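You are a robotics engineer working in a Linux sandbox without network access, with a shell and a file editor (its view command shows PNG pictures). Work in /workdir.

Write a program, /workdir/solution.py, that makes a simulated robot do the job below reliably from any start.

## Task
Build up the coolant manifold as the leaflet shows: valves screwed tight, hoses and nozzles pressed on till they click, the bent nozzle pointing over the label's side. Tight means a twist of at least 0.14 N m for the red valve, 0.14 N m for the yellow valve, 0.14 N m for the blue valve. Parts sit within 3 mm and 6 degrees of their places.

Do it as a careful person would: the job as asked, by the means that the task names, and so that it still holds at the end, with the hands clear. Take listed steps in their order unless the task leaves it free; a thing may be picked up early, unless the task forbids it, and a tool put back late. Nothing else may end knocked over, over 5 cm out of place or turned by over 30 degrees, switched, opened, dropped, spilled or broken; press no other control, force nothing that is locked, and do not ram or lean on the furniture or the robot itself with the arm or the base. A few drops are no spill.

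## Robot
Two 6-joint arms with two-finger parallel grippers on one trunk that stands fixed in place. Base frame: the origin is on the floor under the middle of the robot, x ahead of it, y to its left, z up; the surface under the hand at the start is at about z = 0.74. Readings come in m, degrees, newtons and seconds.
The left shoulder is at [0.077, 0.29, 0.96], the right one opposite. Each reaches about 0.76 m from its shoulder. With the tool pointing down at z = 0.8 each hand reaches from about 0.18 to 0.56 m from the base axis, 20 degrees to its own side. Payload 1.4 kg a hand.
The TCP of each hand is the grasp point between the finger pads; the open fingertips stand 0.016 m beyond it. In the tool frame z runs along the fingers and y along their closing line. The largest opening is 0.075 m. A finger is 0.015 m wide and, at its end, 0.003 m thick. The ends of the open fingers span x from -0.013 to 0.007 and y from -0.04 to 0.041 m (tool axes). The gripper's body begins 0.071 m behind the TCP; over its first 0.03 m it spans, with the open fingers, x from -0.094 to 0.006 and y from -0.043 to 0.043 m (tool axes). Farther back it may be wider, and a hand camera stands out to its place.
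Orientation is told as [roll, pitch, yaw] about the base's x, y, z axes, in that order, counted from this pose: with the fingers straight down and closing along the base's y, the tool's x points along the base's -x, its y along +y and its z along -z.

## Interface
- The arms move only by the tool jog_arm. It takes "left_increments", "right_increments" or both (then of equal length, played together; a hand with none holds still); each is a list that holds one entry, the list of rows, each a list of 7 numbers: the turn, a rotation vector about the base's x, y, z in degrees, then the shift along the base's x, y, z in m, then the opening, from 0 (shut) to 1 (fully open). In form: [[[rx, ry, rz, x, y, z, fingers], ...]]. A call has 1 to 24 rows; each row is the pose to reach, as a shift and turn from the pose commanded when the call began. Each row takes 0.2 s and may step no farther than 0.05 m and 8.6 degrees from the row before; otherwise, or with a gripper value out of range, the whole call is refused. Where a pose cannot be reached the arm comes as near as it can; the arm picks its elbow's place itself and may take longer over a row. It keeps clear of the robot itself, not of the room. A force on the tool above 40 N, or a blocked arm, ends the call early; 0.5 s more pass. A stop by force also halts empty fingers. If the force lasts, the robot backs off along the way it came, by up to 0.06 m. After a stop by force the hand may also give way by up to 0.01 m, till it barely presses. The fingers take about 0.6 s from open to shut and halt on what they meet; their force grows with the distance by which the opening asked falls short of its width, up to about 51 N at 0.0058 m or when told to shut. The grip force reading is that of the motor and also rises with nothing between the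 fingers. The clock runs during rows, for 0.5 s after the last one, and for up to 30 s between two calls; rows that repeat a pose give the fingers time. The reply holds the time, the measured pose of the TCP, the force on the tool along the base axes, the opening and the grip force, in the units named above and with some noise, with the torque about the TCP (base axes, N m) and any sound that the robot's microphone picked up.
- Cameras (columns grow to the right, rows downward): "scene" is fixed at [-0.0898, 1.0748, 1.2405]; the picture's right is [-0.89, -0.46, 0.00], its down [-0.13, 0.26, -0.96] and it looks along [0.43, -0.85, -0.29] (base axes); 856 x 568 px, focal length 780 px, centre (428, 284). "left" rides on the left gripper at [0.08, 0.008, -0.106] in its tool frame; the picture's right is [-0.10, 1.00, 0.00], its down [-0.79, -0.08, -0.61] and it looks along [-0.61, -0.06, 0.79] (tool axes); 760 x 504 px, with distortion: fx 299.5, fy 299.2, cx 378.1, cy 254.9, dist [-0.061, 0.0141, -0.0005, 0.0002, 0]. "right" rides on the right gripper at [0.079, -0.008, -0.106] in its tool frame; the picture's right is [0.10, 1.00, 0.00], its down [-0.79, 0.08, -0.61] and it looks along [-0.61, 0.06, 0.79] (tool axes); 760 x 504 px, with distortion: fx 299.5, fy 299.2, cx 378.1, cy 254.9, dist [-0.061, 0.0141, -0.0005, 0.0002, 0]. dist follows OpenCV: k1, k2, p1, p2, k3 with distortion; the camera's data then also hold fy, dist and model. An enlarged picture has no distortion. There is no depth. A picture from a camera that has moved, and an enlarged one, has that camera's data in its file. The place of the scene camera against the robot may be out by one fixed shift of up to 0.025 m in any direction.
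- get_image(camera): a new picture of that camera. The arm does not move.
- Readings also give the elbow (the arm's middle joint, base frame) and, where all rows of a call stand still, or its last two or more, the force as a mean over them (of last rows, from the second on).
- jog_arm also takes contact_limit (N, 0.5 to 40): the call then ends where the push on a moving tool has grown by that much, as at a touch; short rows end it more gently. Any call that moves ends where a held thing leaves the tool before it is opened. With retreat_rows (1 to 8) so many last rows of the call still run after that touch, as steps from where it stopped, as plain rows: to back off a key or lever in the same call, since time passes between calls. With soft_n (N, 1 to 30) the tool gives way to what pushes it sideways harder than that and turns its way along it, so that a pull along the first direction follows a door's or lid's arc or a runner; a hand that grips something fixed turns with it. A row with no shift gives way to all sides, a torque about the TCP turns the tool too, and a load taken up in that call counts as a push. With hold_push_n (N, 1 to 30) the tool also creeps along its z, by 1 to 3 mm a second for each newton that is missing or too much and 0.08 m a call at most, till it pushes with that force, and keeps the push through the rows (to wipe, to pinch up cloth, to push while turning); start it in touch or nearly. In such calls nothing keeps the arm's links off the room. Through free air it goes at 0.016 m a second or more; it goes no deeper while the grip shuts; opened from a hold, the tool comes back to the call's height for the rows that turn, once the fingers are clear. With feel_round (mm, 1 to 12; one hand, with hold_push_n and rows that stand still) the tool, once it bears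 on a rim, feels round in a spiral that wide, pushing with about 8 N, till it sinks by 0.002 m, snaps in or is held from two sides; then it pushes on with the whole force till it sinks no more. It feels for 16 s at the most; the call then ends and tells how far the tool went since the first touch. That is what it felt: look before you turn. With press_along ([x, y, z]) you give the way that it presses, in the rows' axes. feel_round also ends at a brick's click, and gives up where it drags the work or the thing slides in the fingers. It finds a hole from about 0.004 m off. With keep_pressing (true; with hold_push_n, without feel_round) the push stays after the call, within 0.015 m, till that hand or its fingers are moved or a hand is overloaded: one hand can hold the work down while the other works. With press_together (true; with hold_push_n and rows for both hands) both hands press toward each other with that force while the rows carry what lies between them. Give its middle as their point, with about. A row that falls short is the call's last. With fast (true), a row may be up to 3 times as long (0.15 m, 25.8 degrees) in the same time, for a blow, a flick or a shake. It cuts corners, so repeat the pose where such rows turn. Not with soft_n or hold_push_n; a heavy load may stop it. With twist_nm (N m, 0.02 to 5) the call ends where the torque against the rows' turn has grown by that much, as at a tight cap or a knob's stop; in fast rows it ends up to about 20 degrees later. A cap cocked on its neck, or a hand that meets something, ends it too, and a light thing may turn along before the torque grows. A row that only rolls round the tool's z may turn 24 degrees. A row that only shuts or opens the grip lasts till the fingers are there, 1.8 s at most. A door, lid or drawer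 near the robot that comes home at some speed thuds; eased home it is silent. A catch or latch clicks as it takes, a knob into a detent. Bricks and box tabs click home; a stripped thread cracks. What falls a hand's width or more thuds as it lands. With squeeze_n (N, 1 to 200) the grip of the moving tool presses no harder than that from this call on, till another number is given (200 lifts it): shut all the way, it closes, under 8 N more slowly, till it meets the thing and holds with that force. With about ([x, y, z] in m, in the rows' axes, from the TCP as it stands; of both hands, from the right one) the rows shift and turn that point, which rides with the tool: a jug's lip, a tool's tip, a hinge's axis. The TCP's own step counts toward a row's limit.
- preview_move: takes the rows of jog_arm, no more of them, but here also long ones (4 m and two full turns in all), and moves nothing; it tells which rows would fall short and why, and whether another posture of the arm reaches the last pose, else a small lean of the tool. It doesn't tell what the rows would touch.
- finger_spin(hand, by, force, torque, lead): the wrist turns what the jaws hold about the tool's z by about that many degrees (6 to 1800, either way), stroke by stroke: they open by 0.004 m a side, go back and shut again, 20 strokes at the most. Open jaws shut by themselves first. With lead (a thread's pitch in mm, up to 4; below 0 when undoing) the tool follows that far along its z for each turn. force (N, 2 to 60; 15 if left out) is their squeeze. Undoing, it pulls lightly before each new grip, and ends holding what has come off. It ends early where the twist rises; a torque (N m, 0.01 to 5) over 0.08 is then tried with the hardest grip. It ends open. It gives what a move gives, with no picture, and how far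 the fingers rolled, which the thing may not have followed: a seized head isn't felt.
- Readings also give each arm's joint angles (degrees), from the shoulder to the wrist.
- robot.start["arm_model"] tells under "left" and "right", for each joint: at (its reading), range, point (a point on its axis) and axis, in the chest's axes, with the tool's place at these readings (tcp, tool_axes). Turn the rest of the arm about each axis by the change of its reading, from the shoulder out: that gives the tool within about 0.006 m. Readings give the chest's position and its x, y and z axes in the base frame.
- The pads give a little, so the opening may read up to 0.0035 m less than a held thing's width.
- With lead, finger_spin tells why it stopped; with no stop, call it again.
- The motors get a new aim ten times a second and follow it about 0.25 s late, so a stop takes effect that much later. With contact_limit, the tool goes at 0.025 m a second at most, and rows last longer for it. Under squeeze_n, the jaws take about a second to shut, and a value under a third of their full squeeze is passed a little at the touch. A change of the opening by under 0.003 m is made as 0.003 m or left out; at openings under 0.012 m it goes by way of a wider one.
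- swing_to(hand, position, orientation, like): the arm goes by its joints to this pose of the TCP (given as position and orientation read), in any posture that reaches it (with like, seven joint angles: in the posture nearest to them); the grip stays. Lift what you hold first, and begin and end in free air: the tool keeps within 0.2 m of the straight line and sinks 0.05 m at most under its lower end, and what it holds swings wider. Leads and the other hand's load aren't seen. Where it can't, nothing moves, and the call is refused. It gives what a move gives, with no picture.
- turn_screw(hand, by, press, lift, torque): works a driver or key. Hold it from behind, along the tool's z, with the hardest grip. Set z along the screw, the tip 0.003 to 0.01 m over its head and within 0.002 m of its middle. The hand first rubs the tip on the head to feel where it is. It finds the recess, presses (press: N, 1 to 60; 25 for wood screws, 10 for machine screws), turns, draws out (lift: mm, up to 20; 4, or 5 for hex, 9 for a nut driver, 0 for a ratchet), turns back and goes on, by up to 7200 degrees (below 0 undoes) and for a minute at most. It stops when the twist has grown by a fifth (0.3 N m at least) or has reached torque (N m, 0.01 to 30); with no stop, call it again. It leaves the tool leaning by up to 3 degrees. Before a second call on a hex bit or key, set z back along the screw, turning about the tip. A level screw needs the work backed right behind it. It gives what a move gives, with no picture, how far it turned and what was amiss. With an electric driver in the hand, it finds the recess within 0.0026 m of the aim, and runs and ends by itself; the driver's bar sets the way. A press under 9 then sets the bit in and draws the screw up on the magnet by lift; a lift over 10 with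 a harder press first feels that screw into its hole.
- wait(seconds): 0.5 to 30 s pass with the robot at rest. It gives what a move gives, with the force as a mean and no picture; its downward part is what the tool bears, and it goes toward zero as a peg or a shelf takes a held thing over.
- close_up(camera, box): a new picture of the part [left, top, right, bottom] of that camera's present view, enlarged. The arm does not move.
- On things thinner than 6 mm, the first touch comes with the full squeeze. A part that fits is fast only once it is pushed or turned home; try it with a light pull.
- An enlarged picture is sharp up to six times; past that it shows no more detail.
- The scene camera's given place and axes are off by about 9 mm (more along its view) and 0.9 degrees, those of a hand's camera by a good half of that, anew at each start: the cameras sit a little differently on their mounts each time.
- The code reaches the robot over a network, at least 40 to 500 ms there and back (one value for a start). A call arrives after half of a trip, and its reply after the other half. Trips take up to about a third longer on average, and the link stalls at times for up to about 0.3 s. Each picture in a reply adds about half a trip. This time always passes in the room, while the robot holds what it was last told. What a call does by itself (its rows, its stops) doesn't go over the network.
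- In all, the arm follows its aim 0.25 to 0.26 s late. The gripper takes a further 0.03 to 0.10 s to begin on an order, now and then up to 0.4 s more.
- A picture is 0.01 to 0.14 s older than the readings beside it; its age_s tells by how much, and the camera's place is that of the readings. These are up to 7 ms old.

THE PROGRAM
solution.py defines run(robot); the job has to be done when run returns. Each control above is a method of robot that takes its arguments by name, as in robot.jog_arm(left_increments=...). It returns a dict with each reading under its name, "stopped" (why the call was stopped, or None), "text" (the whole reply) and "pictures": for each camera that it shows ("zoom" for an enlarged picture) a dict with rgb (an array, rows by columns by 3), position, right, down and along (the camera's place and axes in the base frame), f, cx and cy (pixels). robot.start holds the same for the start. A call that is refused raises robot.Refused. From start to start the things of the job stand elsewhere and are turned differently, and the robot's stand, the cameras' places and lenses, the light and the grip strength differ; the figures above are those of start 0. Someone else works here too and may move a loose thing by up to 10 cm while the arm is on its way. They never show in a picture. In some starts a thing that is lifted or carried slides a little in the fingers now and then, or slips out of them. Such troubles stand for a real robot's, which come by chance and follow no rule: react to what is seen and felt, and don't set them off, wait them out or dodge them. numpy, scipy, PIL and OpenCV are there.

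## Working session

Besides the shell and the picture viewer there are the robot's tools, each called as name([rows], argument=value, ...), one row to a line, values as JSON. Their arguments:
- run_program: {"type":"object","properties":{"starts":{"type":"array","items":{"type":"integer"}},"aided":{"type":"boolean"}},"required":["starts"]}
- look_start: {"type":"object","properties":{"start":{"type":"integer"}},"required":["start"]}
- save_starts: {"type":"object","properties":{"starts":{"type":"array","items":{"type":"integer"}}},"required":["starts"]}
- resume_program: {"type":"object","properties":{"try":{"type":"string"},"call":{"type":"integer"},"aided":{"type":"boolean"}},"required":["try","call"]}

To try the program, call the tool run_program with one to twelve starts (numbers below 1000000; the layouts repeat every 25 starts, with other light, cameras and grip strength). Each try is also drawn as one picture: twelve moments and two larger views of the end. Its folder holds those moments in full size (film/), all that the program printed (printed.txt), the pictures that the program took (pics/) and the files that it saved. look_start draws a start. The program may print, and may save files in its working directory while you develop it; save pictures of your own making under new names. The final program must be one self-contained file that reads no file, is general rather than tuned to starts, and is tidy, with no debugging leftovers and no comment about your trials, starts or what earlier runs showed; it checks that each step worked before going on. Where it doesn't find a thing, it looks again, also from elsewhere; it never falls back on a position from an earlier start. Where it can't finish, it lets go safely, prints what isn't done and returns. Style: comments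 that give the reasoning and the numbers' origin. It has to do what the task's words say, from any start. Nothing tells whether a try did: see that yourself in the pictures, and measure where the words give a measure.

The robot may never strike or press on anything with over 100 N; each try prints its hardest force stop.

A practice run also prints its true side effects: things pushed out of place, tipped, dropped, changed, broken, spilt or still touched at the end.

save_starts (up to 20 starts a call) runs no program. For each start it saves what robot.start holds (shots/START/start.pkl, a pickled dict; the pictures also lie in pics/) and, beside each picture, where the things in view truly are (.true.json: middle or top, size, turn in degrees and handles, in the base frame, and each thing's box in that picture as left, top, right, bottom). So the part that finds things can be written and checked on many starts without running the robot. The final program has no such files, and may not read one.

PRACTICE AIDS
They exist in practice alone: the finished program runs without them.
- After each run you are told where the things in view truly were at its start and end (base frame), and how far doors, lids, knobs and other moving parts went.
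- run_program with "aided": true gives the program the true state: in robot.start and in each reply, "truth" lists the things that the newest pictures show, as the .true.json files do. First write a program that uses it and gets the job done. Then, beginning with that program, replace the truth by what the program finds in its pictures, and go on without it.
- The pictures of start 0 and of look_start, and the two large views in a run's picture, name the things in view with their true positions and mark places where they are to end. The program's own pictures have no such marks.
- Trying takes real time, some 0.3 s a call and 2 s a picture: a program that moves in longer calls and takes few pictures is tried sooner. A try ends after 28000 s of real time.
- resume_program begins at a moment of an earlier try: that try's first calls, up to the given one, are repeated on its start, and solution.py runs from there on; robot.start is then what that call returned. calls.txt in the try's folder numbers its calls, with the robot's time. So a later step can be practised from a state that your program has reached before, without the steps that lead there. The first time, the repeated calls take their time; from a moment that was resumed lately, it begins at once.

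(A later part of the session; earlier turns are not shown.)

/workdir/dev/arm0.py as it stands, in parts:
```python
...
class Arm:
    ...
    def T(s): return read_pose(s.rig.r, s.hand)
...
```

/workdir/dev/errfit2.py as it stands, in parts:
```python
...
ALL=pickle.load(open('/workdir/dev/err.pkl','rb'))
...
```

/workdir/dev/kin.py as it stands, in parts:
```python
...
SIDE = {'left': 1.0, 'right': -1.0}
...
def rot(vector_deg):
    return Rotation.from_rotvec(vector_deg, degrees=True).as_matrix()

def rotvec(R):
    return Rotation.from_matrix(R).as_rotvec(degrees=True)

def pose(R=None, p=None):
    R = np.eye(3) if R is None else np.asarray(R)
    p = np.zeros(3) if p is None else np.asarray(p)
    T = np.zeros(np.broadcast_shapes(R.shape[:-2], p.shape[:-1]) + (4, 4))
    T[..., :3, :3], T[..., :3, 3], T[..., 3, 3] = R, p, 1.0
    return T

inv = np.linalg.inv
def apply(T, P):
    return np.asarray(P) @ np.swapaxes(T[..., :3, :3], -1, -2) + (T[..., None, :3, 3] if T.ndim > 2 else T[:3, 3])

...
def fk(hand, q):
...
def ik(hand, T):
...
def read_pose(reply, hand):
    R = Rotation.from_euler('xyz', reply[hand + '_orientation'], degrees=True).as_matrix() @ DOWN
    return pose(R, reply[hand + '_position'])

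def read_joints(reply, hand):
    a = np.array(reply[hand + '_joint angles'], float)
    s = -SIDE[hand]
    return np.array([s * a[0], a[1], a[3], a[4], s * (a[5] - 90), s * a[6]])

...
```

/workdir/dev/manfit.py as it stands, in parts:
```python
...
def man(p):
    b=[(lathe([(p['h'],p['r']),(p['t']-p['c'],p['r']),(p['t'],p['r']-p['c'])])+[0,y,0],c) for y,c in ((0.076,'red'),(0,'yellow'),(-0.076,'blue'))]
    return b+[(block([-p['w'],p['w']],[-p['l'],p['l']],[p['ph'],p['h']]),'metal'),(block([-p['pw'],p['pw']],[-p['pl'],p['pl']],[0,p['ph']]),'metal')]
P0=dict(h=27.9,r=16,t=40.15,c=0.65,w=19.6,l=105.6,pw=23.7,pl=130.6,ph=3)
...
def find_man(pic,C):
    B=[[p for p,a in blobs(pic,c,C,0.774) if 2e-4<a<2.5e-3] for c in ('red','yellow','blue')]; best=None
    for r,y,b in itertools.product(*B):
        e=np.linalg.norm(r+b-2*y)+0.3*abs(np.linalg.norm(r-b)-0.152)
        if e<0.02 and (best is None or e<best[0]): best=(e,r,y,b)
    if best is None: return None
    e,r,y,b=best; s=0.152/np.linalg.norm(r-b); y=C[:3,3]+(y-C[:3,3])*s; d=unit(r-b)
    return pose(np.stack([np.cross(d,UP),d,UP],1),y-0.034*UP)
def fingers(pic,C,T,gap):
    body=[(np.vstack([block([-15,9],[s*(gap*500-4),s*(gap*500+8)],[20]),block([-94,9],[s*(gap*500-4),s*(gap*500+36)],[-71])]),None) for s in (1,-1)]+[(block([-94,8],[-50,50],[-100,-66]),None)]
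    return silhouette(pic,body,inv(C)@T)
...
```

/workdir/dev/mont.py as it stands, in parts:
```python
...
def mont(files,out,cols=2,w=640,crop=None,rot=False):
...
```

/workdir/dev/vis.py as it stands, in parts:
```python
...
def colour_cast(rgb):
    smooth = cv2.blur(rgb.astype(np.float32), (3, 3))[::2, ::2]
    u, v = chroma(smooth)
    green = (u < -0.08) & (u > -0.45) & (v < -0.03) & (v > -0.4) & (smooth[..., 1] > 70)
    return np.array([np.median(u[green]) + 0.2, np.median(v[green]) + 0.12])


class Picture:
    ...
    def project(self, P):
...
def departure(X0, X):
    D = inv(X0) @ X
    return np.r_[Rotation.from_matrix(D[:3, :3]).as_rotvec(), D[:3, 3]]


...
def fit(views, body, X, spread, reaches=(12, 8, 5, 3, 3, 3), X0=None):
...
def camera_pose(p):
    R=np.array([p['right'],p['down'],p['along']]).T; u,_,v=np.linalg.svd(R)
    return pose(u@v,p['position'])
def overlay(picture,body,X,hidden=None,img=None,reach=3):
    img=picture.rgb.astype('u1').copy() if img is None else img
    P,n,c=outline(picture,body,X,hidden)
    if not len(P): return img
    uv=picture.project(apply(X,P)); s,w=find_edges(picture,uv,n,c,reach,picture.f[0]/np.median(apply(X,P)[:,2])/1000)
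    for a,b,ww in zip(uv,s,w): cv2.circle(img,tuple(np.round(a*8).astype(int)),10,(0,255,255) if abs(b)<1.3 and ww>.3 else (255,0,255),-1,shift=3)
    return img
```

```bash
cd /workdir; cat dev/errfit.py dev/errfit2.py dev/e7.py dev/mock.py dev/mk.py dev/mont.py dev/lay.py dev/shapefit.py; cat shots/0/pics/*scene.true.json | head -c 3000; ls shots/0/pics; cat runs/015_start0/printed.txt | tail -30
```

```text
import sys; sys.path.insert(0,'/workdir/dev')
from manfit import *
import glob
ALL={}
for d in sorted(glob.glob('/workdir/runs/015_*')):
    for z in pickle.load(open(d+'/log.pkl','rb')):
        if 'cast' not in z: continue
        pic=Picture(z,colour_cast(z['rgb'])); C=camera_pose(z); M=find_man(pic,C)
        if M is None: continue
        hid=fingers(pic,C,z['T'],0.075); M[:3,:3]=np.eye(3)
        X,cov,q=fit([(pic,hid)],man(P0)[:3],inv(C)@M,np.diag([.06]*3+[.01]*3)**2,(15,12,8,6,4,3,3,3))
        if q<0.85: continue
        ALL.setdefault((d[-2:],z['hand']),[]).append(dict(X=X,C=C,T=z['T'],q=z['q'],lag=z['lag'],cov=cov))
pickle.dump(ALL,open('/workdir/dev/err.pkl','wb'))
for k,V in ALL.items():
    print(k,len(V))
    if k[0] in('t0',):
      for v in V:
        M=v['C']@v['X']; print('  ',np.round(v['q']).astype(int),np.round(M[:3,3]*1000,1),rotvec(M[:3,:3]),np.degrees(np.sqrt(np.diag(v['cov'])[1:2])))
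import sys; sys.path.insert(0,'/workdir/dev')
from vis import *
from scipy.optimize import least_squares
np.set_printoptions(precision=2,suppress=True,linewidth=200)
ALL=pickle.load(open('/workdir/dev/err.pkl','rb'))
def torque(h,q):
    def U(q):
        T,e,w=fk(h,q); s=0.96
        return 9.81*(1.3*(s+e[2])/2+1.0*(e[2]+w[2])/2+0.5*w[2]+0.45*apply(T,[-0.044,0,-0.166])[2]+0.7*apply(T,[-0.04,0,-0.09])[2])
    return np.array([-(U(q+d)-U(q-d))/np.radians(0.2) for d in np.eye(6)*0.1])
for V,k in ((V,k) for k,V in ALL.items()):
    for v in V: v['tau']=torque(k[1],v['q']); v['L']=np.linalg.cholesky(inv(v['cov']+np.diag([.001]*3+[.0003]*3)**2))
def solve(st,use,verbose):
    def model(x,h,v):
        p=x[4:26] if h=='left' else x[26:48]
        dq=p[:6]+use[0]*np.r_[0,p[12:16],0]*v['tau']-use[1]*p[16:22]*np.sign(v['lag'])
        return fk(h,v['q']+dq)[0]@inv(v['T'])@v['C']@pose(rot(p[6:9]),p[9:12]/1000)
    def res(x):
        M=pose(rot([0,0,x[2]]),[x[0]/1000,x[1]/1000,0.74]); r=[]
        for h in SIDE:
            for v in ALL[st,h]:
                X=inv(model(x,h,v))@M; X[:3,3]/=1+x[3]/100
                r.append(v['L'].T@departure(v['X'],X))
        return np.r_[np.concatenate(r),x[4:]/np.tile([2]*6+[.5]*3+[5]*3+[.7]*4+[.5]*6,2)]
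    v=ALL[st,'left'][0]; x=np.zeros(48); x[:2]=(v['C']@v['X'])[:2,3]*1000
    s=least_squares(res,x,loss='soft_l1'); x=s.x
    print(st,use,'cost %.0f'%s.cost,'M',x[:4])
    if verbose:
      M=pose(rot([0,0,x[2]]),[x[0]/1000,x[1]/1000,0.74])
      for h,p in (('left',x[4:26]),('right',x[26:48])):
        E=[]
        for v in ALL[st,h]:
            X=v['X'].copy(); X[:3,3]*=1+x[3]/100; m=model(x,h,v)@X; E.append(np.r_[rotvec(m[:3,:3]@M[:3,:3].T),(m[:3,3]-M[:3,3])*1000])
        print('   ',h[0],'dq',p[:6],'cam',p[6:12],'sag',p[12:16],'back',p[16:],'\n        rms',np.sqrt(np.mean(np.square(E),0)))
for st in ['t0','27','30','t9']:
    solve(st,(0,0),0); solve(st,(1,0),0); solve(st,(1,1),1)
print(np.array([v['tau'] for v in ALL['27','left']]).mean(0))
import itertools
CAM=np.array([0.08,0,-0.106])
def run(robot):
    rig=Rig(robot); log=[]; rng=np.random.default_rng(1)
    home={h:tool_pose([0.27,0.36*SIDE[h],0.99]) for h in SIDE}
    for h in SIDE: rig.arms[h].joint(home[h])
    A=rig.arms['left']; A.joint(tool_pose([0.40,0.06,0.97],-10,10)); w=A.shot()
    pw=Picture(w,colour_cast(w['rgb'])); M=find_man(pw,camera_pose(w))
    P=M[:3,3]+[0,0,0.03] if M is not None else np.array([0.5,0,0.77]); P[2]=0.77
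    for h in SIDE:
        A=rig.arms[h]; n=0
        while n<22:
            hd=rng.uniform(-75,75); lean=rng.uniform(-15,65); sd=rng.uniform(-25,25)
            T=tool_pose(P,hd,lean,sd); off=rng.uniform(8,20)
            d=T[:3,:3]@np.array([-np.sin(np.radians(off)),0,np.cos(np.radians(off))])
            T[:3,3]=P-d*rng.uniform(0.2,0.26)-T[:3,:3]@CAM
            if ik(h,T)[1]<3 or T[2,3]<0.86 or apply(T,CAM)[2]<0.85 or apply(T,[-0.094,0,-0.071])[2]<0.87 or T[0,3]<0.3: continue
            if n%2: T=T0.copy(); T=pose(rot(rng.normal(0,3,3))@T[:3,:3],T[:3,3]+rng.normal(0,0.008,3))
            if ik(h,T)[1]<1: n+=1; continue
            A.joint(T); T0=T; n+=1
            c=apply(inv(T@pose(np.array([[0.1*-SIDE[h],1,0],[-.79,.08*-SIDE[h],-.61],[-.61,.06*-SIDE[h],.79]]).T,CAM)),P)
            z=A.shot(boxat(c[:2]/c[2]*299.5+[378,255],400)); z['cast']=pw.cast; z['r']=rig.r; log.append(z)
        A.joint(home[h]); 
        w=A.shot(); log.append(w)
    dump('log',log)
import sys,pickle,copy,runpy,os,numpy as np
sys.path.insert(0,'/workdir/dev')
from kin import *
class Mock:
    class Refused(Exception): pass
    def __init__(s,n):
        s.start=pickle.load(open(f'/workdir/shots/{n}/start.pkl','rb')); s.r={k:v for k,v in s.start.items() if k!='pictures'}
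        s.start['truth']=__import__('lay').truth(n); s.start['truth']=list(s.start['truth'].values())
    def jog_arm(s,**kw):
        r=dict(s.r)
        for h in SIDE:
            if h+'_increments' in kw:
                rows=np.array(kw[h+'_increments'][0]); assert len(rows)<=24
                prev=np.zeros(7)
                for x in rows:
                    assert np.linalg.norm(x[3:6]-prev[3:6])<=0.05 and np.linalg.norm(rotvec(rot(x[:3])@rot(prev[:3]).T))<=8.6; prev=x
                T=read_pose(r,h); R=rot(x[:3])@T[:3,:3]
                r[h+'_position']=list(T[:3,3]+x[3:6]); r[h+'_orientation']=list(Rotation.from_matrix(R@DOWN).as_euler('xyz',degrees=True)); r[h+'_finger_gap']=x[6]*0.075
        s.r=r; return r
    def wait(s,**kw): return s.r
    def get_image(s,camera): return {'pictures':{camera:dict(s.start['pictures'][camera])}}
    def close_up(s,camera,box): return {'pictures':{'zoom':dict(s.start['pictures'][camera])}}
if __name__=='__main__':
    os.makedirs('/tmp/mock',exist_ok=True); os.chdir('/tmp/mock')
    runpy.run_path('/workdir/solution.py')['run'](Mock(int(sys.argv[1]))); print('mock ok')
import sys
out=''
for f in sys.argv[1:]:
    s=open('/workdir/dev/'+f+'.py').read()
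    if '#BEGIN' in s: s=s[s.index('#BEGIN')+6:]
    if '#STOP' in s: s=s[:s.index('#STOP')]
    out+=s+'\n'
open('/workdir/solution.py','w').write(out)
import sys, numpy as np
from PIL import Image, ImageDraw
def mont(files,out,cols=2,w=640,crop=None,rot=False):
    ims=[]
    for f in files:
        im=Image.open(f).convert('RGB') if isinstance(f,str) else Image.fromarray(f)
        if crop: im=im.crop(crop)
        if rot: im=im.rotate(180)
        im=im.resize((w,int(im.height*w/im.width)),Image.LANCZOS)
        if isinstance(f,str): ImageDraw.Draw(im).text((3,3),'/'.join(f.split('/')[-3:]).replace('/pics',''),fill=(255,255,0))
        ims.append(im)
    h=max(i.height for i in ims); rows=(len(ims)+cols-1)//cols
    M=Image.new('RGB',(w*cols,h*rows))
    for k,i in enumerate(ims): M.paste(i,((k%cols)*w,(k//cols)*h))
    M.save(out)
if __name__=='__main__':
    a=sys.argv[1:]
    crop=None
    if a[0].startswith('crop='): crop=tuple(int(x) for x in a.pop(0)[5:].split(','))
    mont(a[2:],'/tmp/m.png',int(a[0]),int(a[1]),crop)
import json,pickle,glob,numpy as np
def truth(s):
    T={}
    for c in ['scene','left','right']:
        for t in json.load(open(f'/workdir/shots/{s}/pics/000_{c}.true.json'))['things']:
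            T.setdefault(t['name'],t)
    return T
if __name__=='__main__':
    names=set()
    for s in range(40): names|=set(truth(s))
    print(names)
    import matplotlib
import sys; sys.path.insert(0,'/workdir/dev')
from vis import *
from mont import mont
np.set_printoptions(precision=2,suppress=True,linewidth=200)
L=pickle.load(open('/workdir/runs/012_start11/log.pkl','rb'))
def ball(z,p): return lathe([(z-12,p['b0']),(z-9.5,p['b1']),(z-7,p['b2']),(z-5,p['b3']),(z-2.5,p['b4']),(z-1,p['b5']),(z,p['b6'])])
BALL=dict(b0=5,b1=6.5,b2=7,b3=7,b4=6.2,b5=5.2,b6=3.9)
def valve(p): return [(lathe([(0,p['s']),(2.5,p['s'])]),'brass'),(lathe([(2.5,p['t']),(9,p['t'])]),None),(lathe([(p['k0'],13),(p['k0']+1,p['kr']),(p['k1']-1,p['kr']),(p['k1'],13)]),'brass'),
  (lathe([(p['k1'],11),(p['z1'],p['r']),(p['z2'],p['r2'])]),'red'),(lathe([(p['c0'],p['cr']),(p['c1'],p['cr'])]),'red'),(ball(61,p),'red')]
def hose(p):
    b=[(lathe([(0,p['r0']),(p['z0'],11),(p['z1'],11),(p['z2'],p['r2'])]),'grey')]
    for k in (0,16): b.append((lathe([(k+p['l0'],p['q0']),(k+p['l1'],p['q1']),(k+p['l2'],p['q1']),(k+p['l3'],p['q3'])]),'grey'))
    return b+[(ball(60,p),'grey')]
def cup(p,c): return [(lathe([(0,p['r0']),(p['z0'],11),(p['z1'],11)]),c),(lathe([(p['z1'],p['r1']),(p['z2'],p['r1']),(p['z3'],p['r3'])]),c)]
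CUP=dict(r0=10.3,z0=.7,z1=12,r1=10.4,z2=14.5,z3=20.5,r3=7)
def jet(p): return cup(p,'red')+[(lathe([(p['z3'],p['r3']),(45,p['r4'])]),'red')]
def bent(p): return cup(p,'blue')+[(lathe([(p['z3'],p['r4']),(p['z4'],p['r4']),(38,p['r5'])]),'blue'),(apply(pose(rot([-90,0,0]),[0,0,p['zs']/1000]),lathe([(3,p['s0']),(p['ys'],p['s1'])])),'blue')]
def fan(p): return cup(p,'yellow')+[(np.vstack([block([-p['w0'],p['w0']],[-p['t0'],p['t0']],[20]),block([-p['w1'],p['w1']],[-p['t1'],p['t1']],[p['zz']]),block([-p['w2'],p['w2']],[-p['t1']+.5,p['t1']-.5],[43])]),'yellow')]
S={'red valve':(valve,dict(s=5,t=5.7,k0=9,k1=23,kr=14,z1=47,r=11,z2=49.5,r2=8.5,c0=31,c1=39,cr=12.3,**BALL),61,97),
'short jointed hose':(hose,dict(r0=10.3,z0=.7,z1=12,z2=17,r2=7,l0=16.5,q0=10,l1=17.5,q1=11,l2=24,l3=32,q3=6.8,**BALL),60,90),
'jet nozzle':(jet,dict(r4=3,**CUP),45,104),'bent nozzle':(bent,dict(r4=7,z4=35,r5=4,zs=30,s0=5,ys=22,s1=3.2,**CUP),38,100),
'fan nozzle':(fan,dict(w0=5.5,t0=3,w1=16,t1=2.5,zz=42,w2=15.5,**CUP),43,104)}
ims=[]
for name,(F,p0,Ln,tilt) in S.items():
    if name[0] not in 'sb': continue
    V=[]
    for n,t,w,z in L:
        if n!=name: continue
        cast=colour_cast(w['rgb']); pic=Picture(z,cast); C=camera_pose(z); body=F(p0)
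        m=np.maximum.reduce([pic.map(c) for _,c in body if c])>0.5
        nn,lab,st,cen=cv2.connectedComponentsWithStats(m.astype('u1'))
        if nn<2: continue
        i=1+st[1:,4].argmax(); best=None
        for hd in range(0,360,10):
          for roll in ([0] if name[:3] not in('ben','fan') else [90] if name[0]=='f' else [15,165]):
            X=inv(C)@pose(rot([0,0,hd])@rot([0,tilt,0])@rot([0,0,roll]),t['centre'])@pose(p=[0,0,-Ln/2000])
            for it in range(2):
                s=silhouette(pic,body,X); M=cv2.moments(s)
                c0=np.array([M['m10'],M['m01']])/M['m00'] if M['m00'] else pic.project(X[:3,3])
                X[:3,3]+=(pic.ray(cen[i])-pic.ray(c0))*X[2,3]
            s=silhouette(pic,body,X)>0; iou=(s&(lab==i)).sum()/(s|(lab==i)).sum()
            if best is None or iou>best[0]: best=(iou,X)
        if best[0]<0.6: continue
        X,_,q=fit([(pic,None)],body,best[1],np.diag([.2]*3+[.01]*3)**2,(30,30,30,25,25,15,10,6,4))
        if q<0.3: continue
        V.append([pic,X,q])
    p=dict(p0); K=list(p)
    for it in range(12):
        A=[];B=[];W=[]; body=F(p); cloud=np.vstack([b for b,_ in body])
        D=[np.vstack([b for b,_ in F({**p,k:p[k]+0.01})])-cloud for k in K]
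        from scipy.spatial import cKDTree
        for vi,(pic,X,_) in enumerate(V):
            rows=[]
            P,nrm,col=outline(pic,body,X,None); uv=pic.project(apply(X,P))
            J,sh,w=edge_terms(pic,body,X,None,6 if it<4 else 3)
            Js=[]
            for k in K:  # how far each outline point moves with this parameter
                b2=F({**p,k:p[k]+0.05}); ds=[]
                for bb in (body,b2):
                    hs=[cv2.convexHull(pic.project(apply(X,x)).astype('f')) for x,_ in bb]
                    ds.append(np.array([max(cv2.pointPolygonTest(h,tuple(map(float,a)),True) for h in hs) for a in uv]))
                Js.append((ds[1]-ds[0])/0.05)
            a=np.zeros((len(P),len(K)+6*len(V))); a[:,:len(K)]=np.array(Js).T; a[:,len(K)+6*vi:len(K)+6*vi+6]=J
            A.append(a);B.append(sh);W.append(w)
        A,B,W=np.vstack(A),np.concatenate(B),np.concatenate(W); x=np.zeros(A.shape[1])
        pr=np.r_[np.ones(len(K))*3,np.ones(6*len(V))*10]; off=np.r_[[p[k]-p0[k] for k in K],np.zeros(6*len(V))]
        for sc in (3,2,1.2): 
            w=W/(1+((B-A@x)/sc)**2)**2; x=np.linalg.solve((A.T*w)@A+np.diag(pr),(A.T*w)@B-pr*off)
        for j,k in enumerate(K): p[k]+=x[j]
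        for vi,v in enumerate(V): v[1]=nudge(v[1],x[len(K)+6*vi:][:6])
    print(name,len(V),'inl %.2f mad %.2f'%((abs(B-A@x)<1.3).mean(),np.median(abs(B-A@x))),' '.join('%s=%.2f'%kv for kv in p.items()))
    ims+=[overlay(v[0],F(p),v[1]) for v in V[-5:]]
mont(ims,'/tmp/m.png',5,300)
{"time_s": 0.0, "things": [{"name": "red valve", "centre": [0.535, 0.257, 0.753], "size": [0.028, 0.028, 0.061], "yaw": -179.0, "tilt": 97, "foot_top_z": [0.73, 0.776], "box": [280, 373, 310, 403]}, {"name": "long jointed hose", "centre": [0.586, -0.301, 0.798], "size": [0.022, 0.022, 0.092], "yaw": -105.0, "tilt": 0, "foot_top_z": [0.752, 0.844], "box": [428, 234, 440, 279]}, {"name": "jet nozzle", "centre": [0.587, 0.022, 0.748], "size": [0.022, 0.022, 0.045], "yaw": -7.0, "tilt": 104, "foot_top_z": [0.73, 0.767], "box": [338, 322, 365, 337]}, {"name": "yellow valve", "centre": [0.597, 0.369, 0.753], "size": [0.028, 0.028, 0.061], "yaw": -52.0, "tilt": 97, "foot_top_z": [0.733, 0.773], "box": [183, 403, 228, 428]}, {"name": "short jointed hose", "centre": [0.407, -0.34, 0.751], "size": [0.022, 0.022, 0.06], "yaw": -60.0, "tilt": 90, "foot_top_z": [0.74, 0.762], "box": [515, 274, 529, 291]}, {"name": "fan nozzle", "centre": [0.288, -0.251, 0.749], "size": [0.032, 0.022, 0.043], "yaw": -90.0, "tilt": 104, "foot_top_z": [0.733, 0.765], "box": [555, 297, 578, 315]}, {"name": "blue valve", "centre": [0.565, 0.169, 0.753], "size": [0.028, 0.028, 0.061], "yaw": 63.0, "tilt": 97, "foot_top_z": [0.73, 0.776], "box": [299, 349, 322, 375]}, {"name": "medium jointed hose", "centre": [0.43, -0.017, 0.751], "size": [0.022, 0.022, 0.076], "yaw": -55.0, "tilt": 90, "foot_top_z": [0.74, 0.762], "box": [435, 325, 454, 351]}, {"name": "bent nozzle", "centre": [0.586, -0.052, 0.749], "size": [0.022, 0.033, 0.038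], "yaw": 165.0, "tilt": 100, "foot_top_z": [0.731, 0.766], "box": [364, 307, 382, 326]}, {"name": "valve block", "centre": [0.47, 0.33, 0.748], "size": [0.17, 0.044, 0.016], "yaw": -90.0, "tilt": 0, "foot_top_z": [0.74, 0.756], "box": [247, 389, 351, 463]}, {"name": "hose board", "centre": [0.602, -0.243, 0.751], "size": [0.18, 0.06, 0.023], "yaw": -105.0, "tilt": 0, "foot_top_z": [0.74, 0.763], "box": [372, 274, 455, 305]}]}000_left.json
000_left.png
000_left.true.json
000_right.json
000_right.png
000_right.true.json
000_scene.json
000_scene.png
000_scene.true.json
```

View /workdir/start0/pics/000_scene.png

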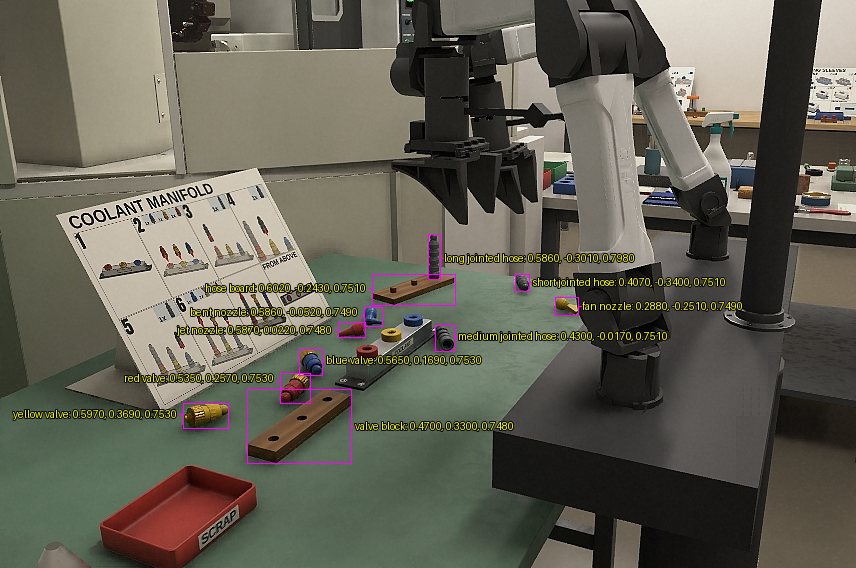

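```bash
cd /workdir; cat > /tmp/a.py <<'E'
import sys; sys.path.insert(0,'/workdir/dev')
from manfit import *
ims=[]
for z in pickle.load(open('/workdir/runs/015_start0/log.pkl','rb')):
    if 'cast' not in z or z['hand']!='right': continue
    pic=Picture(z,colour_cast(z['rgb'])); C=camera_pose(z); M=find_man(pic,C)
    img=z['rgb']; q=-1
    if M is not None:
        hid=fingers(pic,C,z['T'],0.075); M[:3,:3]=np.eye(3)
        X,cov,q=fit([(pic,hid)],man(P0)[:3],inv(C)@M,np.diag([.06]*3+[.01]*3)**2,(15,12,8,6,4,3,3,3)); M=C@X
        img=overlay(pic,man(P0)[:3],X,hid)
    print(np.round(z['q']).astype(int),np.round(z['T'][:3,3],2),np.round(z['r']['right_force']),None if M is None else (np.round(M[:3,3]*1000),rotvec(M[:3,:3]).round(1)),round(q,2)); ims.append(img)
mont(ims[:12],'/tmp/m.png',4,300)
E
rm -f /tmp/m.png; python3 /tmp/a.py; grep -i -n "stop\|block" runs/015_start0/calls.txt | head; tail -3 runs/015_start0/calls.txt
```

```text
[61 51 59 62 53 96] [0.4  0.09 0.89] [-0. -3.  0.] None -1
[61 50 67 56 52 93] [0.39 0.08 0.86] [ 0.  2. -1.] None -1
[44 66 21 71  9 17] [0.47 0.08 0.9 ] [-2. -1. -0.] None -1
[45 62 45 60 11 14] [0.44 0.05 0.83] [ 2.  2. -1.] None -1
[31 44 67 48 -9 50] [0.47 0.01 0.9 ] [3. 2. 0.] (array([510.,  97., 771.]), array([ 3.9, -7.2, -2.6])) 0.99
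[ 31  43  68  46 -11  52] [0.47 0.02 0.9 ] [ 4.  2. -1.] (array([509.,  97., 771.]), array([ 3.9, -7.2, -2.6])) 0.99
[55 51 53 65 31 98] [0.4  0.1  0.89] [-2. -4. -2.] None -1
[55 49 65 61 34 96] [0.39 0.07 0.85] [ 1.  3. -1.] None -1
[ 44  28 102   9   6  18] [0.42 0.04 0.87] [ 2.  2. -0.] None -1
[ 43  27 107   5   3  15] [0.41 0.03 0.86] [ 2.  2. -0.] None -1
[35 44 67 45 -8 34] [0.46 0.03 0.89] [-3. -2. -1.] None -1
[ 34  45  63  48 -11  30] [0.46 0.04 0.9 ] [-2. -2. -2.] (array([509., 102., 770.]), array([ 4.6, -6.8, -2.5])) 0.99
[48 48 59 53 16 28] [0.42 0.06 0.89] [2. 1. 0.] None -1
[48 45 59 51 18 27] [0.43 0.07 0.91] [2. 2. 1.] None -1
[ 47  23 112   4   7 -13] [0.4  0.02 0.87] [ 1.  2. -0.] None -1
[ 48  21 115  -2   9 -19] [0.41 0.02 0.88] [2. 1. 0.] None -1
[37 50 49 61  4 63] [0.47 0.04 0.92] [-3. -2. -1.] (array([512., 107., 773.]), array([ 5.3, -7.2, -2.3])) 1.0
[34 55 39 68  1 59] [0.48 0.03 0.91] [-3. -2. -1.] (array([527., 115., 791.]), array([ 6. , -7.1, -2. ])) 0.98
[58 64 40 68 36 29] [0.39 0.08 0.85] [1. 4. 1.] None -1
[ 30  57  49  56 -14  45] [0.49 0.03 0.86] [3. 1. 1.] (array([509.,  99., 762.]), array([ 3.5, -7.5, -2.2])) 0.99
[ 31  52  64  47 -14  43] [0.47 0.02 0.84] [2. 1. 0.] (array([495.,  96., 757.]), array([ 3.2, -6.7, -2. ])) 0.99
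92 123.0 s close_up
93 126.5 s jog_arm
94 127.0 s get_image
```

View /tmp/m.png

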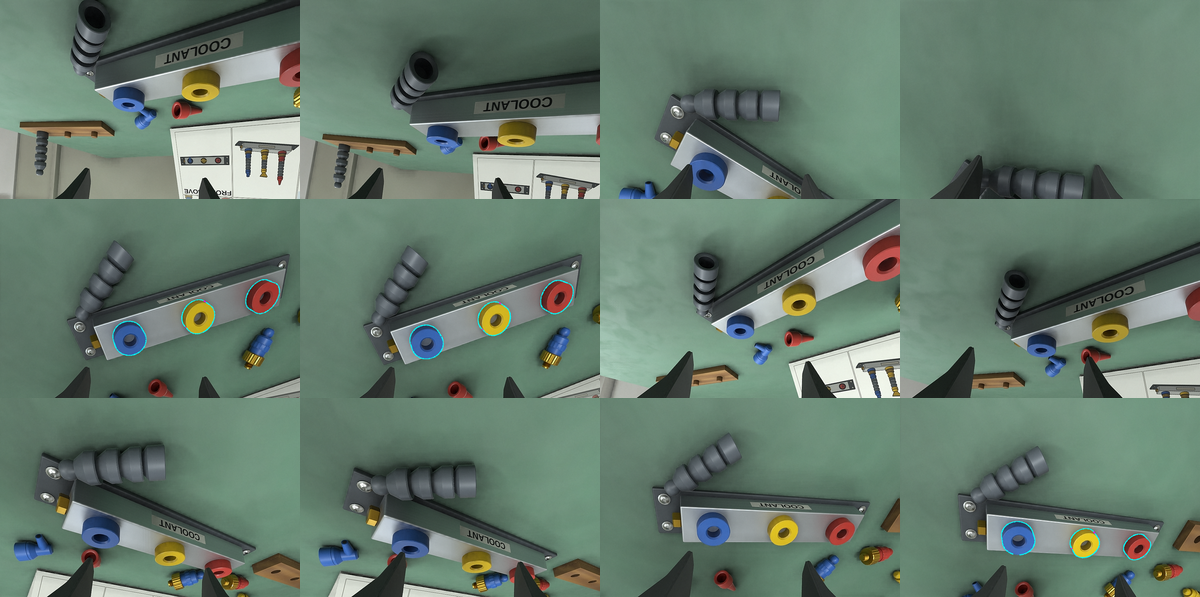

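```bash
cd /workdir; cat > /tmp/b.py <<'E'
exec(open('/workdir/dev/errfit2.py').read().split('def solve')[0])
def solve(st):
    def model(x,h,v):
        p=x[4:26] if h=='left' else x[26:48]
        dq=p[:6]+np.r_[0,p[12:16],0]*v['tau']-p[16:22]*np.sign(v['lag'])
        return fk(h,v['q']+dq)[0]@inv(v['T'])@v['C']@pose(rot(p[6:9]),p[9:12]/1000)
    def res(x):
        M=pose(rot([0,0,x[2]]),[x[0]/1000,x[1]/1000,0.74]); r=[]
        for h in SIDE:
            for v in ALL[st,h]:
                X=inv(model(x,h,v))@M; X[:3,3]/=1+x[3]/100
                r.append(v['L'].T@departure(v['X'],X))
        return np.r_[np.concatenate(r),x[4:]/np.tile([3]*6+[.5]*3+[5]*3+[.7]*4+[.5]*6,2)]
    v=ALL[st,'left'][0]; x=np.zeros(48); x[:2]=(v['C']@v['X'])[:2,3]*1000
    x=least_squares(res,x,x_scale='jac').x
    s=least_squares(res,x,loss='cauchy',f_scale=2,x_scale='jac'); x=s.x
    print(st,'cost %.0f'%s.cost,'M',x[:4])
    M=pose(rot([0,0,x[2]]),[x[0]/1000,x[1]/1000,0.74])
    for h,p in (('left',x[4:26]),('right',x[26:48])):
        E=[]
        for v in ALL[st,h]:
            X=v['X'].copy(); X[:3,3]*=1+x[3]/100; m=model(x,h,v)@X; E.append(np.r_[rotvec(m[:3,:3]@M[:3,:3].T),(m[:3,3]-M[:3,3])*1000])
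        print('   ',h[0],len(E),'dq',p[:6],'cam',p[6:12],'sag',p[12:16],'back',p[16:],'\n        med',np.median(np.abs(E),0),'max',np.abs(E).max(0))
for st in ['t0','27','30','t9']: solve(st)
E
python3 /tmp/b.py
```

```text
t0 cost 140 M [476.32  77.02   0.37  -0.83]
    l 21 dq [ 0.5   0.37  0.2   1.18 -0.55  2.57] cam [-0.21 -0.18  0.74 -2.72 -0.58 11.74] sag [ 0.   -0.02  0.29  0.05] back [ 0.15  0.11 -0.05 -0.02  0.15  0.1 ] 
        med [0.1  0.59 0.04 0.43 0.3  0.1 ] max [0.52 0.88 0.28 1.14 2.08 1.27]
    r 7 dq [ -2.88   5.15 -58.25  14.35  -2.98  -4.63] cam [ -0.38  -0.23  -1.02   6.84 -16.82   7.69] sag [ 0.14  8.09 -0.31 -0.36] back [ 0.3  -0.02 -0.29  0.17  0.34 -0.25] 
        med [0.43 0.4  0.22 0.32 0.37 0.97] max [ 1.89  0.99  0.77 13.91 11.59 22.27]
27 cost 95 M [534.65  18.83  -0.19  -1.27]
    l 19 dq [-0.31 -0.09  0.06 -1.98 -1.05 -0.82] cam [-0.21  0.22  0.42  1.32  2.1   3.68] sag [0.02 0.07 0.21 0.16] back [0.15 0.06 0.01 0.04 0.12 0.09] 
        med [0.08 0.45 0.08 0.37 0.29 0.21] max [0.27 0.99 0.18 1.07 1.17 0.47]
    r 20 dq [-1.08  0.56  1.06 -0.13 -1.67 -1.99] cam [ 0.7   0.19 -0.63 -0.78 -2.8   9.49] sag [-0.02 -0.17  0.34 -0.19] back [0.09 0.1  0.04 0.06 0.15 0.02] 
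        med [0.09 0.45 0.07 0.47 0.2  0.14] max [0.24 0.99 0.27 1.25 2.67 1.04]
30 cost 363 M [488.53 -98.35  -1.39  -2.5 ]
    l 19 dq [-0.96  0.76  0.13 -3.72  1.99 -1.01] cam [ 0.1   0.89  0.33  3.21 -5.69  1.25] sag [-0.03 -0.03 -0.03  0.67] back [ 0.08  0.06 -0.04  0.43  0.2   0.29] 
        med [0.44 0.57 0.32 1.16 0.41 0.53] max [ 4.25  2.67  0.85 22.76 26.23 33.53]
    r 20 dq [-1.99 -0.99  0.74 -2.37  0.34 -3.98] cam [ 0.3   0.19 -0.87  5.12  1.97  2.66] sag [ 0.06  0.17 -0.08  0.77] back [0.12 0.06 0.03 0.32 0.35 0.35] 
        med [0.18 0.57 0.11 0.55 0.44 0.23] max [1.75 2.08 0.31 2.32 3.14 1.32]
t9 cost 86 M [536.03 -25.05   0.87  -1.68]
    l 22 dq [ 0.52  1.06 -0.77 -0.18 -0.64  0.62] cam [0.37 0.13 0.55 0.17 5.4  4.22] sag [-0.03  0.04  0.49  0.22] back [0.15 0.1  0.04 0.07 0.16 0.09] 
        med [0.1  0.47 0.06 0.34 0.2  0.15] max [0.36 0.86 0.3  1.11 1.06 0.73]
    r 20 dq [ 0.68  0.08 -0.48 -2.14  0.65  0.5 ] cam [ 0.24 -0.5  -0.74  3.59 -1.17  0.35] sag [0.02 0.06 0.4  0.11] back [0.13 0.07 0.04 0.07 0.12 0.07] 
        med [0.04 0.36 0.11 0.37 0.29 0.16] max [0.41 0.72 0.46 1.17 1.8  0.82]
```

```bash
cd /workdir; cat > /tmp/a.py <<'E'
import sys; sys.path.insert(0,'/workdir/dev')
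from manfit import *
for st,h in (('0','right'),('30','left')):
  for z in pickle.load(open(f'/workdir/runs/015_start{st}/log.pkl','rb')):
    if 'cast' not in z or z['hand']!=h: continue
    r=z['r']; C=camera_pose(z)
    pic=Picture(z,colour_cast(z['rgb'])); M=find_man(pic,C); s=''
    if M is not None:
        hid=fingers(pic,C,z['T'],0.075); M[:3,:3]=np.eye(3)
        X,cov,q=fit([(pic,hid)],man(P0)[:3],inv(C)@M,np.diag([.06]*3+[.01]*3)**2,(15,12,8,6,4,3,3,3)); M=C@X; s=(np.round(M[:3,3]*1000),round(float(q),2))
    print(np.round(z['q']).astype(int),np.round(read_joints(r,h)-z['q'],1),np.round(z['T'][:3,3],2),r['time'],r['stopped'],z.get('age_s'),*s)
E
python3 /tmp/a.py; python3 - <<'E'
import pickle
L=pickle.load(open('/workdir/runs/015_start0/log.pkl','rb'))
print([z['r']['text'][:700] for z in L if 'cast' in z and z['hand']=='right'][3])
E
```

```text
[61 51 59 62 53 96] [-0.  -0.1  0.1 -0.  -0.  -0. ] [0.4  0.09 0.89] 70.5 None 0.055
[61 50 67 56 52 93] [-0.   0.  -0.1  0.  -0.1 -0. ] [0.39 0.08 0.86] 72.5 None 0.032
[44 66 21 71  9 17] [-0.  -0.1  0.2 -0.1  0.  -0. ] [0.47 0.08 0.9 ] 76.5 stopped in row 9 (right hand): the arm was blocked; the commanded pose is now the measured one 0.038
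[45 62 45 60 11 14] [ 0.   0.  -0.2  0.1  0.  -0. ] [0.44 0.05 0.83] 78.8 stopped in row 1 (right hand): the arm was blocked; the commanded pose is now the measured one 0.046
[31 44 67 48 -9 50] [-0.  -0.   0.1  0.   0.  -0. ] [0.47 0.01 0.9 ] 81.8 None 0.042 [510.  97. 771.] 0.99
[ 31  43  68  46 -11  52] [ 0.  -0.   0.1 -0.   0.  -0. ] [0.47 0.02 0.9 ] 83.5 None 0.038 [509.  97. 771.] 0.99
[55 51 53 65 31 98] [ 0.  -0.1  0.2 -0.2  0.  -0.1] [0.4  0.1  0.89] 86.5 None 0.054
[55 49 65 61 34 96] [ 0.  -0.   0.1 -0.1  0.  -0.1] [0.39 0.07 0.85] 88.3 None 0.023
[ 44  28 102   9   6  18] [ 0.   0.   0.   0.  -0.  -0.1] [0.42 0.04 0.87] 91.9 None 0.052
[ 43  27 107   5   3  15] [ 0.1 -0.  -0.1  0.1  0.1  0.1] [0.41 0.03 0.86] 93.6 None 0.054
[35 44 67 45 -8 34] [ 0. -0. -0. -0.  0.  0.] [0.46 0.03 0.89] 96.3 None 0.043
[ 34  45  63  48 -11  30] [ 0.  -0.1  0.1 -0.   0.  -0.1] [0.46 0.04 0.9 ] 98.1 None 0.032 [509. 102. 770.] 0.99
[48 48 59 53 16 28] [-0.1 -0.  -0.  -0.  -0.  -0. ] [0.42 0.06 0.89] 100.7 None 0.027
[48 45 59 51 18 27] [ 0.   0.1 -0.1  0.1 -0.   0. ] [0.43 0.07 0.91] 102.4 None 0.033
[ 47  23 112   4   7 -13] [ 0.   0.  -0.1  0.1 -0.   0.1] [0.4  0.02 0.87] 105.3 None 0.039
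[ 48  21 115  -2   9 -19] [ 0.  -0.   0.1 -0.1  0.  -0. ] [0.41 0.02 0.88] 107.3 None 0.045
[37 50 49 61  4 63] [ 0.   0.1 -0.1  0.1  0.1  0.1] [0.47 0.04 0.92] 111.6 None 0.036 [512. 107. 773.] 1.0
[34 55 39 68  1 59] [-0.1  0.1 -0.2  0.1 -0.1  0. ] [0.48 0.03 0.91] 113.5 None 0.025 [527. 115. 791.] 0.98
[58 64 40 68 36 29] [-0.   0.1 -0.2  0.1 -0.  -0. ] [0.39 0.08 0.85] 116.8 None 0.049
[ 30  57  49  56 -14  45] [-0.  0.  0.  0.  0.  0.] [0.49 0.03 0.86] 120.8 stopped in row 9 (right hand): the arm was blocked; the commanded pose is now the measured one 0.046 [509.  99. 762.] 0.99
[ 31  52  64  47 -14  43] [ 0.  0.  0.  0. -0.  0.] [0.47 0.02 0.84] 122.6 None 0.035 [495.  96. 757.] 0.99
[-49  64  32  72 -27 -85] [ 0.   0.  -0.1  0.1 -0.  -0. ] [ 0.45 -0.09  0.87] 8.7 None 0.107 [496. -69. 744.] 1.0
[-46  64  34  74 -22 -82] [ 0.   0.1 -0.   0.1  0.   0. ] [ 0.45 -0.07  0.86] 10.0 None 0.091 [491. -68. 741.] 0.98
[-38  59  37  60  15  28] [-0.   0.1 -0.1  0.  -0.1  0.1] [ 0.48 -0.06  0.9 ] 14.1 None 0.085
[-35  61  31  69  19  30] [-0.  -0.   0.  -0.1 -0.1 -0. ] [ 0.48 -0.03  0.9 ] 15.2 None 0.086 [471. -73. 729.] 0.97
[-49  31  98   8 -16   0] [-0.   0.1 -0.  -0.  -0.  -0. ] [ 0.43 -0.06  0.88] 17.5 None 0.109 [ 514. -105.  769.] 0.95
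[-49  32 103 -12 -20  -2] [-0.   0.  -0.   0.1 -0.1 -0. ] [ 0.46 -0.07  0.89] 18.9 None 0.102
[-43  38  84  29 -17 -70] [ 0.   0.  -0.   0.  -0.  -0.1] [ 0.45 -0.05  0.87] 21.4 None 0.09 [491. -68. 735.] 0.99
[-42  42  78  33 -16 -70] [ 0.  -0.   0.1 -0.1 -0.1  0. ] [ 0.46 -0.05  0.86] 22.5 None 0.095 [491. -69. 735.] 1.0
[-29  42  84  18  29  10] [ 0.   0.   0.1 -0.   0.   0. ] [ 0.48 -0.02  0.86] 25.5 None 0.104 [484. -82. 736.] 1.0
[-28  39  89  12  29  11] [-0.   0.  -0.   0.1  0.   0.1] [ 0.49 -0.02  0.86] 26.4 None 0.089 [487. -81. 735.] 1.0
[-51  57  48  62 -33 -85] [ 0.  -0.1  0.1 -0.1 -0.  -0. ] [ 0.44 -0.09  0.87] 30.1 None 0.101 [493. -68. 744.] 0.98
[-49  50  63  52 -28 -81] [ 0.   0.  -0.1  0.1  0.1 -0. ] [ 0.44 -0.08  0.85] 31.5 None 0.082 [497. -73. 745.] 0.93
[-40  37  75  34   9  19] [-0.  -0.  -0.  -0.   0.1  0. ] [ 0.46 -0.05  0.91] 34.9 None 0.099
[-40  34  82  29   6  14] [-0.  -0.1  0.1 -0.1 -0.  -0. ] [ 0.45 -0.04  0.91] 36.1 None 0.093 [485. -77. 734.] 1.0
[-42  52  50  52  -2  -2] [-0.  -0.   0.1 -0.1 -0.   0. ] [ 0.47 -0.06  0.9 ] 37.5 None 0.086 [481. -72. 736.] 1.0
[-41  59  38  58   0  -6] [-0.   0.   0.  -0.   0.1  0.1] [ 0.48 -0.07  0.89] 38.5 None 0.105 [482. -71. 734.] 1.0
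[-38  59  42  56   8   5] [ 0.   0.1 -0.2  0.1  0.  -0. ] [ 0.48 -0.05  0.87] 39.7 None 0.109 [483. -79. 738.] 1.0
[-39  60  40  57   5   3] [ 0.   0.1  0.  -0.   0.1  0. ] [ 0.48 -0.06  0.87] 40.7 None 0.114 [484. -78. 738.] 1.0
[-55  33 103   5 -42 -56] [-0.  -0.  -0.  -0.1 -0.   0. ] [ 0.41 -0.06  0.86] 43.5 None 0.111 [497. -74. 743.] 0.93
[-52  28 110  -6 -38 -52] [-0.1 -0.  -0.1  0.1 -0.  -0.1] [ 0.43 -0.05  0.88] 44.6 None 0.082 [494. -69. 736.] 0.95
[-53  34  89  24 -21  -7] [ 0.   0.  -0.1  0.  -0.  -0. ] [ 0.4  -0.06  0.88] 47.0 None 0.084 [488. -72. 734.] 1.0
[-49  34  89  26 -16  -4] [ 0. -0. -0.  0. -0. -0.] [ 0.42 -0.04  0.87] 48.0 None 0.113 [486. -77. 734.] 0.98
time: 78.8
left_position: [0.2688, 0.3567, 0.9951]
left_orientation: [-1.4, -0.1, 0.4]
left_force: [0.7, -0.6, -0.5]
left_torque: [0.04, 0.01, -0.01]
left_finger_gap: 0.075
left_gripper_force: 0.0
left_joint angles: [-13.6, -2.6, 0.0, 103.6, 79.1, 88.6, -13.2]
left_elbow: [0.0681, 0.3021, 1.2238]
right_position: [0.4424, 0.0484, 0.8292]
right_orientation: [-7.7, -15.5, 30.4]
right_force: [2.3, 1.7, -0.7]
right_torque: [-0.04, 0.02, 0.0]
right_finger_gap: 0.075
right_gripper_force: 0.0
right_joint angles: [44.8, 61.6, 0.0, 45.2, 60.0, 101.3, 14.1]
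right_elbow: [0.2392, -0.1221, 1.0849]
right joints allow a turn about the tool's z of: [100.0, -130.0]
chest position: [-0.0001, 0.0, 0.96]
chest 
```

```bash
cd /workdir; sed -n 50,64p runs/015_start0/calls.txt; ls runs/015_start0/film; python3 - <<'E'
import pickle,glob
for f in sorted(glob.glob('/workdir/runs/01[45]_*/log.pkl')):
    L=pickle.load(open(f,'rb'))
    print(f,[(z['hand'][0],z['r']['stopped'][:18],z['q'].round().tolist()) for z in L if 'r' in z and z['r']['stopped']])
L=pickle.load(open('/workdir/runs/015_start0/log.pkl','rb'))
for k in (2,3): print([z['r']['text'] for z in L if 'cast' in z and z['hand']=='right'][k][640:])
E
rm -f /tmp/m.png; python3 dev/mont.py 3 480 $(ls runs/015_start0/film/* | tail -6)
```

```text
50 66.1 s get_image
51 70.5 s jog_arm
52 70.9 s close_up
53 72.5 s jog_arm
54 73.0 s close_up
55 76.5 s jog_arm
56 76.9 s close_up
57 78.8 s jog_arm
58 79.2 s close_up
59 81.8 s jog_arm
60 82.2 s close_up
61 83.5 s jog_arm
62 84.0 s close_up
63 86.5 s jog_arm
64 87.0 s close_up
00_0s.png
01_12s.png
02_26s.png
03_38s.png
04_49s.png
05_60s.png
06_66s.png
07_77s.png
08_87s.png
09_98s.png
10_112s.png
11_127s.png
/workdir/runs/014_start13/log.pkl []
/workdir/runs/014_start19/log.pkl []
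/workdir/runs/014_start22/log.pkl []
/workdir/runs/014_start4/log.pkl []
/workdir/runs/015_start0/log.pkl [('r', 'stopped in row 9 (', [44.0, 66.0, 21.0, 71.0, 9.0, 17.0]), ('r', 'stopped in row 1 (', [45.0, 62.0, 45.0, 60.0, 11.0, 14.0]), ('r', 'stopped in row 9 (', [30.0, 57.0, 49.0, 56.0, -14.0, 45.0])]
/workdir/runs/015_start27/log.pkl []
/workdir/runs/015_start30/log.pkl []
/workdir/runs/015_start9/log.pkl []
[100.0, -10.0]
chest position: [-0.0001, 0.0, 0.96]
chest axes: [[1.0, 0.0, 0.0], [0.0, 1.0, 0.0], [0.0, 0.0, 1.0]]
stops so far: 1
stopped in row 9 (right hand): the arm was blocked; the commanded pose is now the measured one
 [100.0, -130.0]
chest position: [-0.0001, 0.0, 0.96]
chest axes: [[1.0, 0.0, 0.0], [0.0, 1.0, 0.0], [0.0, 0.0, 1.0]]
stops so far: 2
stopped in row 1 (right hand): the arm was blocked; the commanded pose is now the measured one
```

View /tmp/m.png

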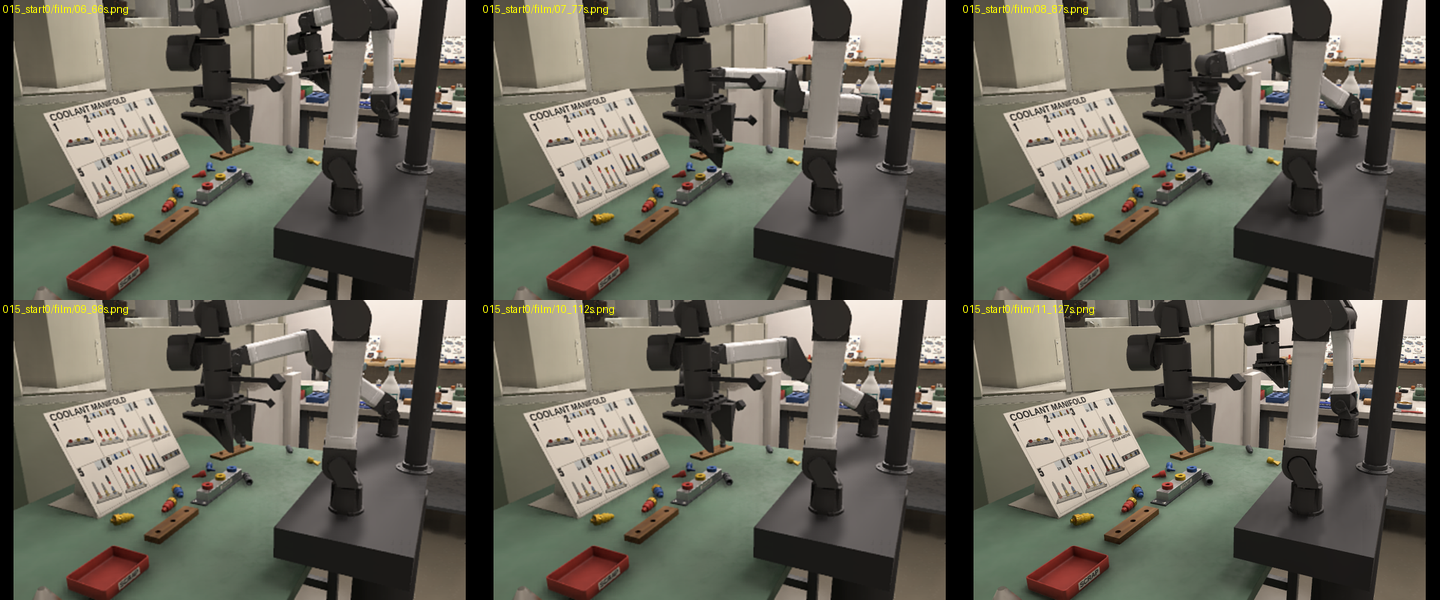

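```bash
cd /workdir; cat > /tmp/a.py <<'E'
import sys; sys.path.insert(0,'/workdir/dev')
from manfit import *
import json
from scipy.optimize import least_squares
for s in range(40):
    S=pickle.load(open(f'/workdir/shots/{s}/start.pkl','rb')); out=''
    for h in SIDE:
        p=S['pictures'][h]; pic=Picture(p,np.zeros(2)); C=camera_pose(p); T=read_pose(S,h); q=ik(h,T)[0]
        th=[t for t in json.load(open(f'/workdir/shots/{s}/pics/000_{h}.true.json'))['things'] if 'block' not in t['name'] and 'board' not in t['name'] and t['box'][0]>1 and t['box'][1]>1 and t['box'][2]<758 and t['box'][3]<502]
        if len(th)<3: out+=' %-40s'%'few'; continue
        P=np.array([t['centre'] for t in th]); uv=np.array([[(t['box'][0]+t['box'][2])/2,(t['box'][1]+t['box'][3])/2] for t in th])
        def Cx(x): return fk(h,q+x[:6])[0]@inv(T)@C@pose(rot(x[6:9]),x[9:]/1000)
        f=lambda x: np.r_[((pic.project(apply(inv(Cx(x)),P))-uv)/2).ravel(),x/([3]*6+[.5]*3+[4]*3)]
        x=least_squares(f,np.zeros(12),loss='soft_l1').x; T2=fk(h,q+x[:6])[0]
        out+=' %d %-20s %-18s'%(len(th),np.round((T2[:3,3]-T[:3,3])*1000).astype(int),rotvec(T2[:3,:3]@T[:3,:3].T).round(1))
    print(s,out)
E
python3 /tmp/a.py
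```

```text
Traceback (most recent call last):
  File "/tmp/a.py", line 9, in <module>
    th=[t for t in json.load(open(f'/workdir/shots/{s}/pics/000_{h}.true.json'))['things'] if 'block' not in t['name'] and 'board' not in t['name'] and t['box'][0]>1 and t['box'][1]>1 and t['box'][2]<758 and t['box'][3]<502]
                                                                                                                                                        ~^^^^^^^
KeyError: 'box'
```

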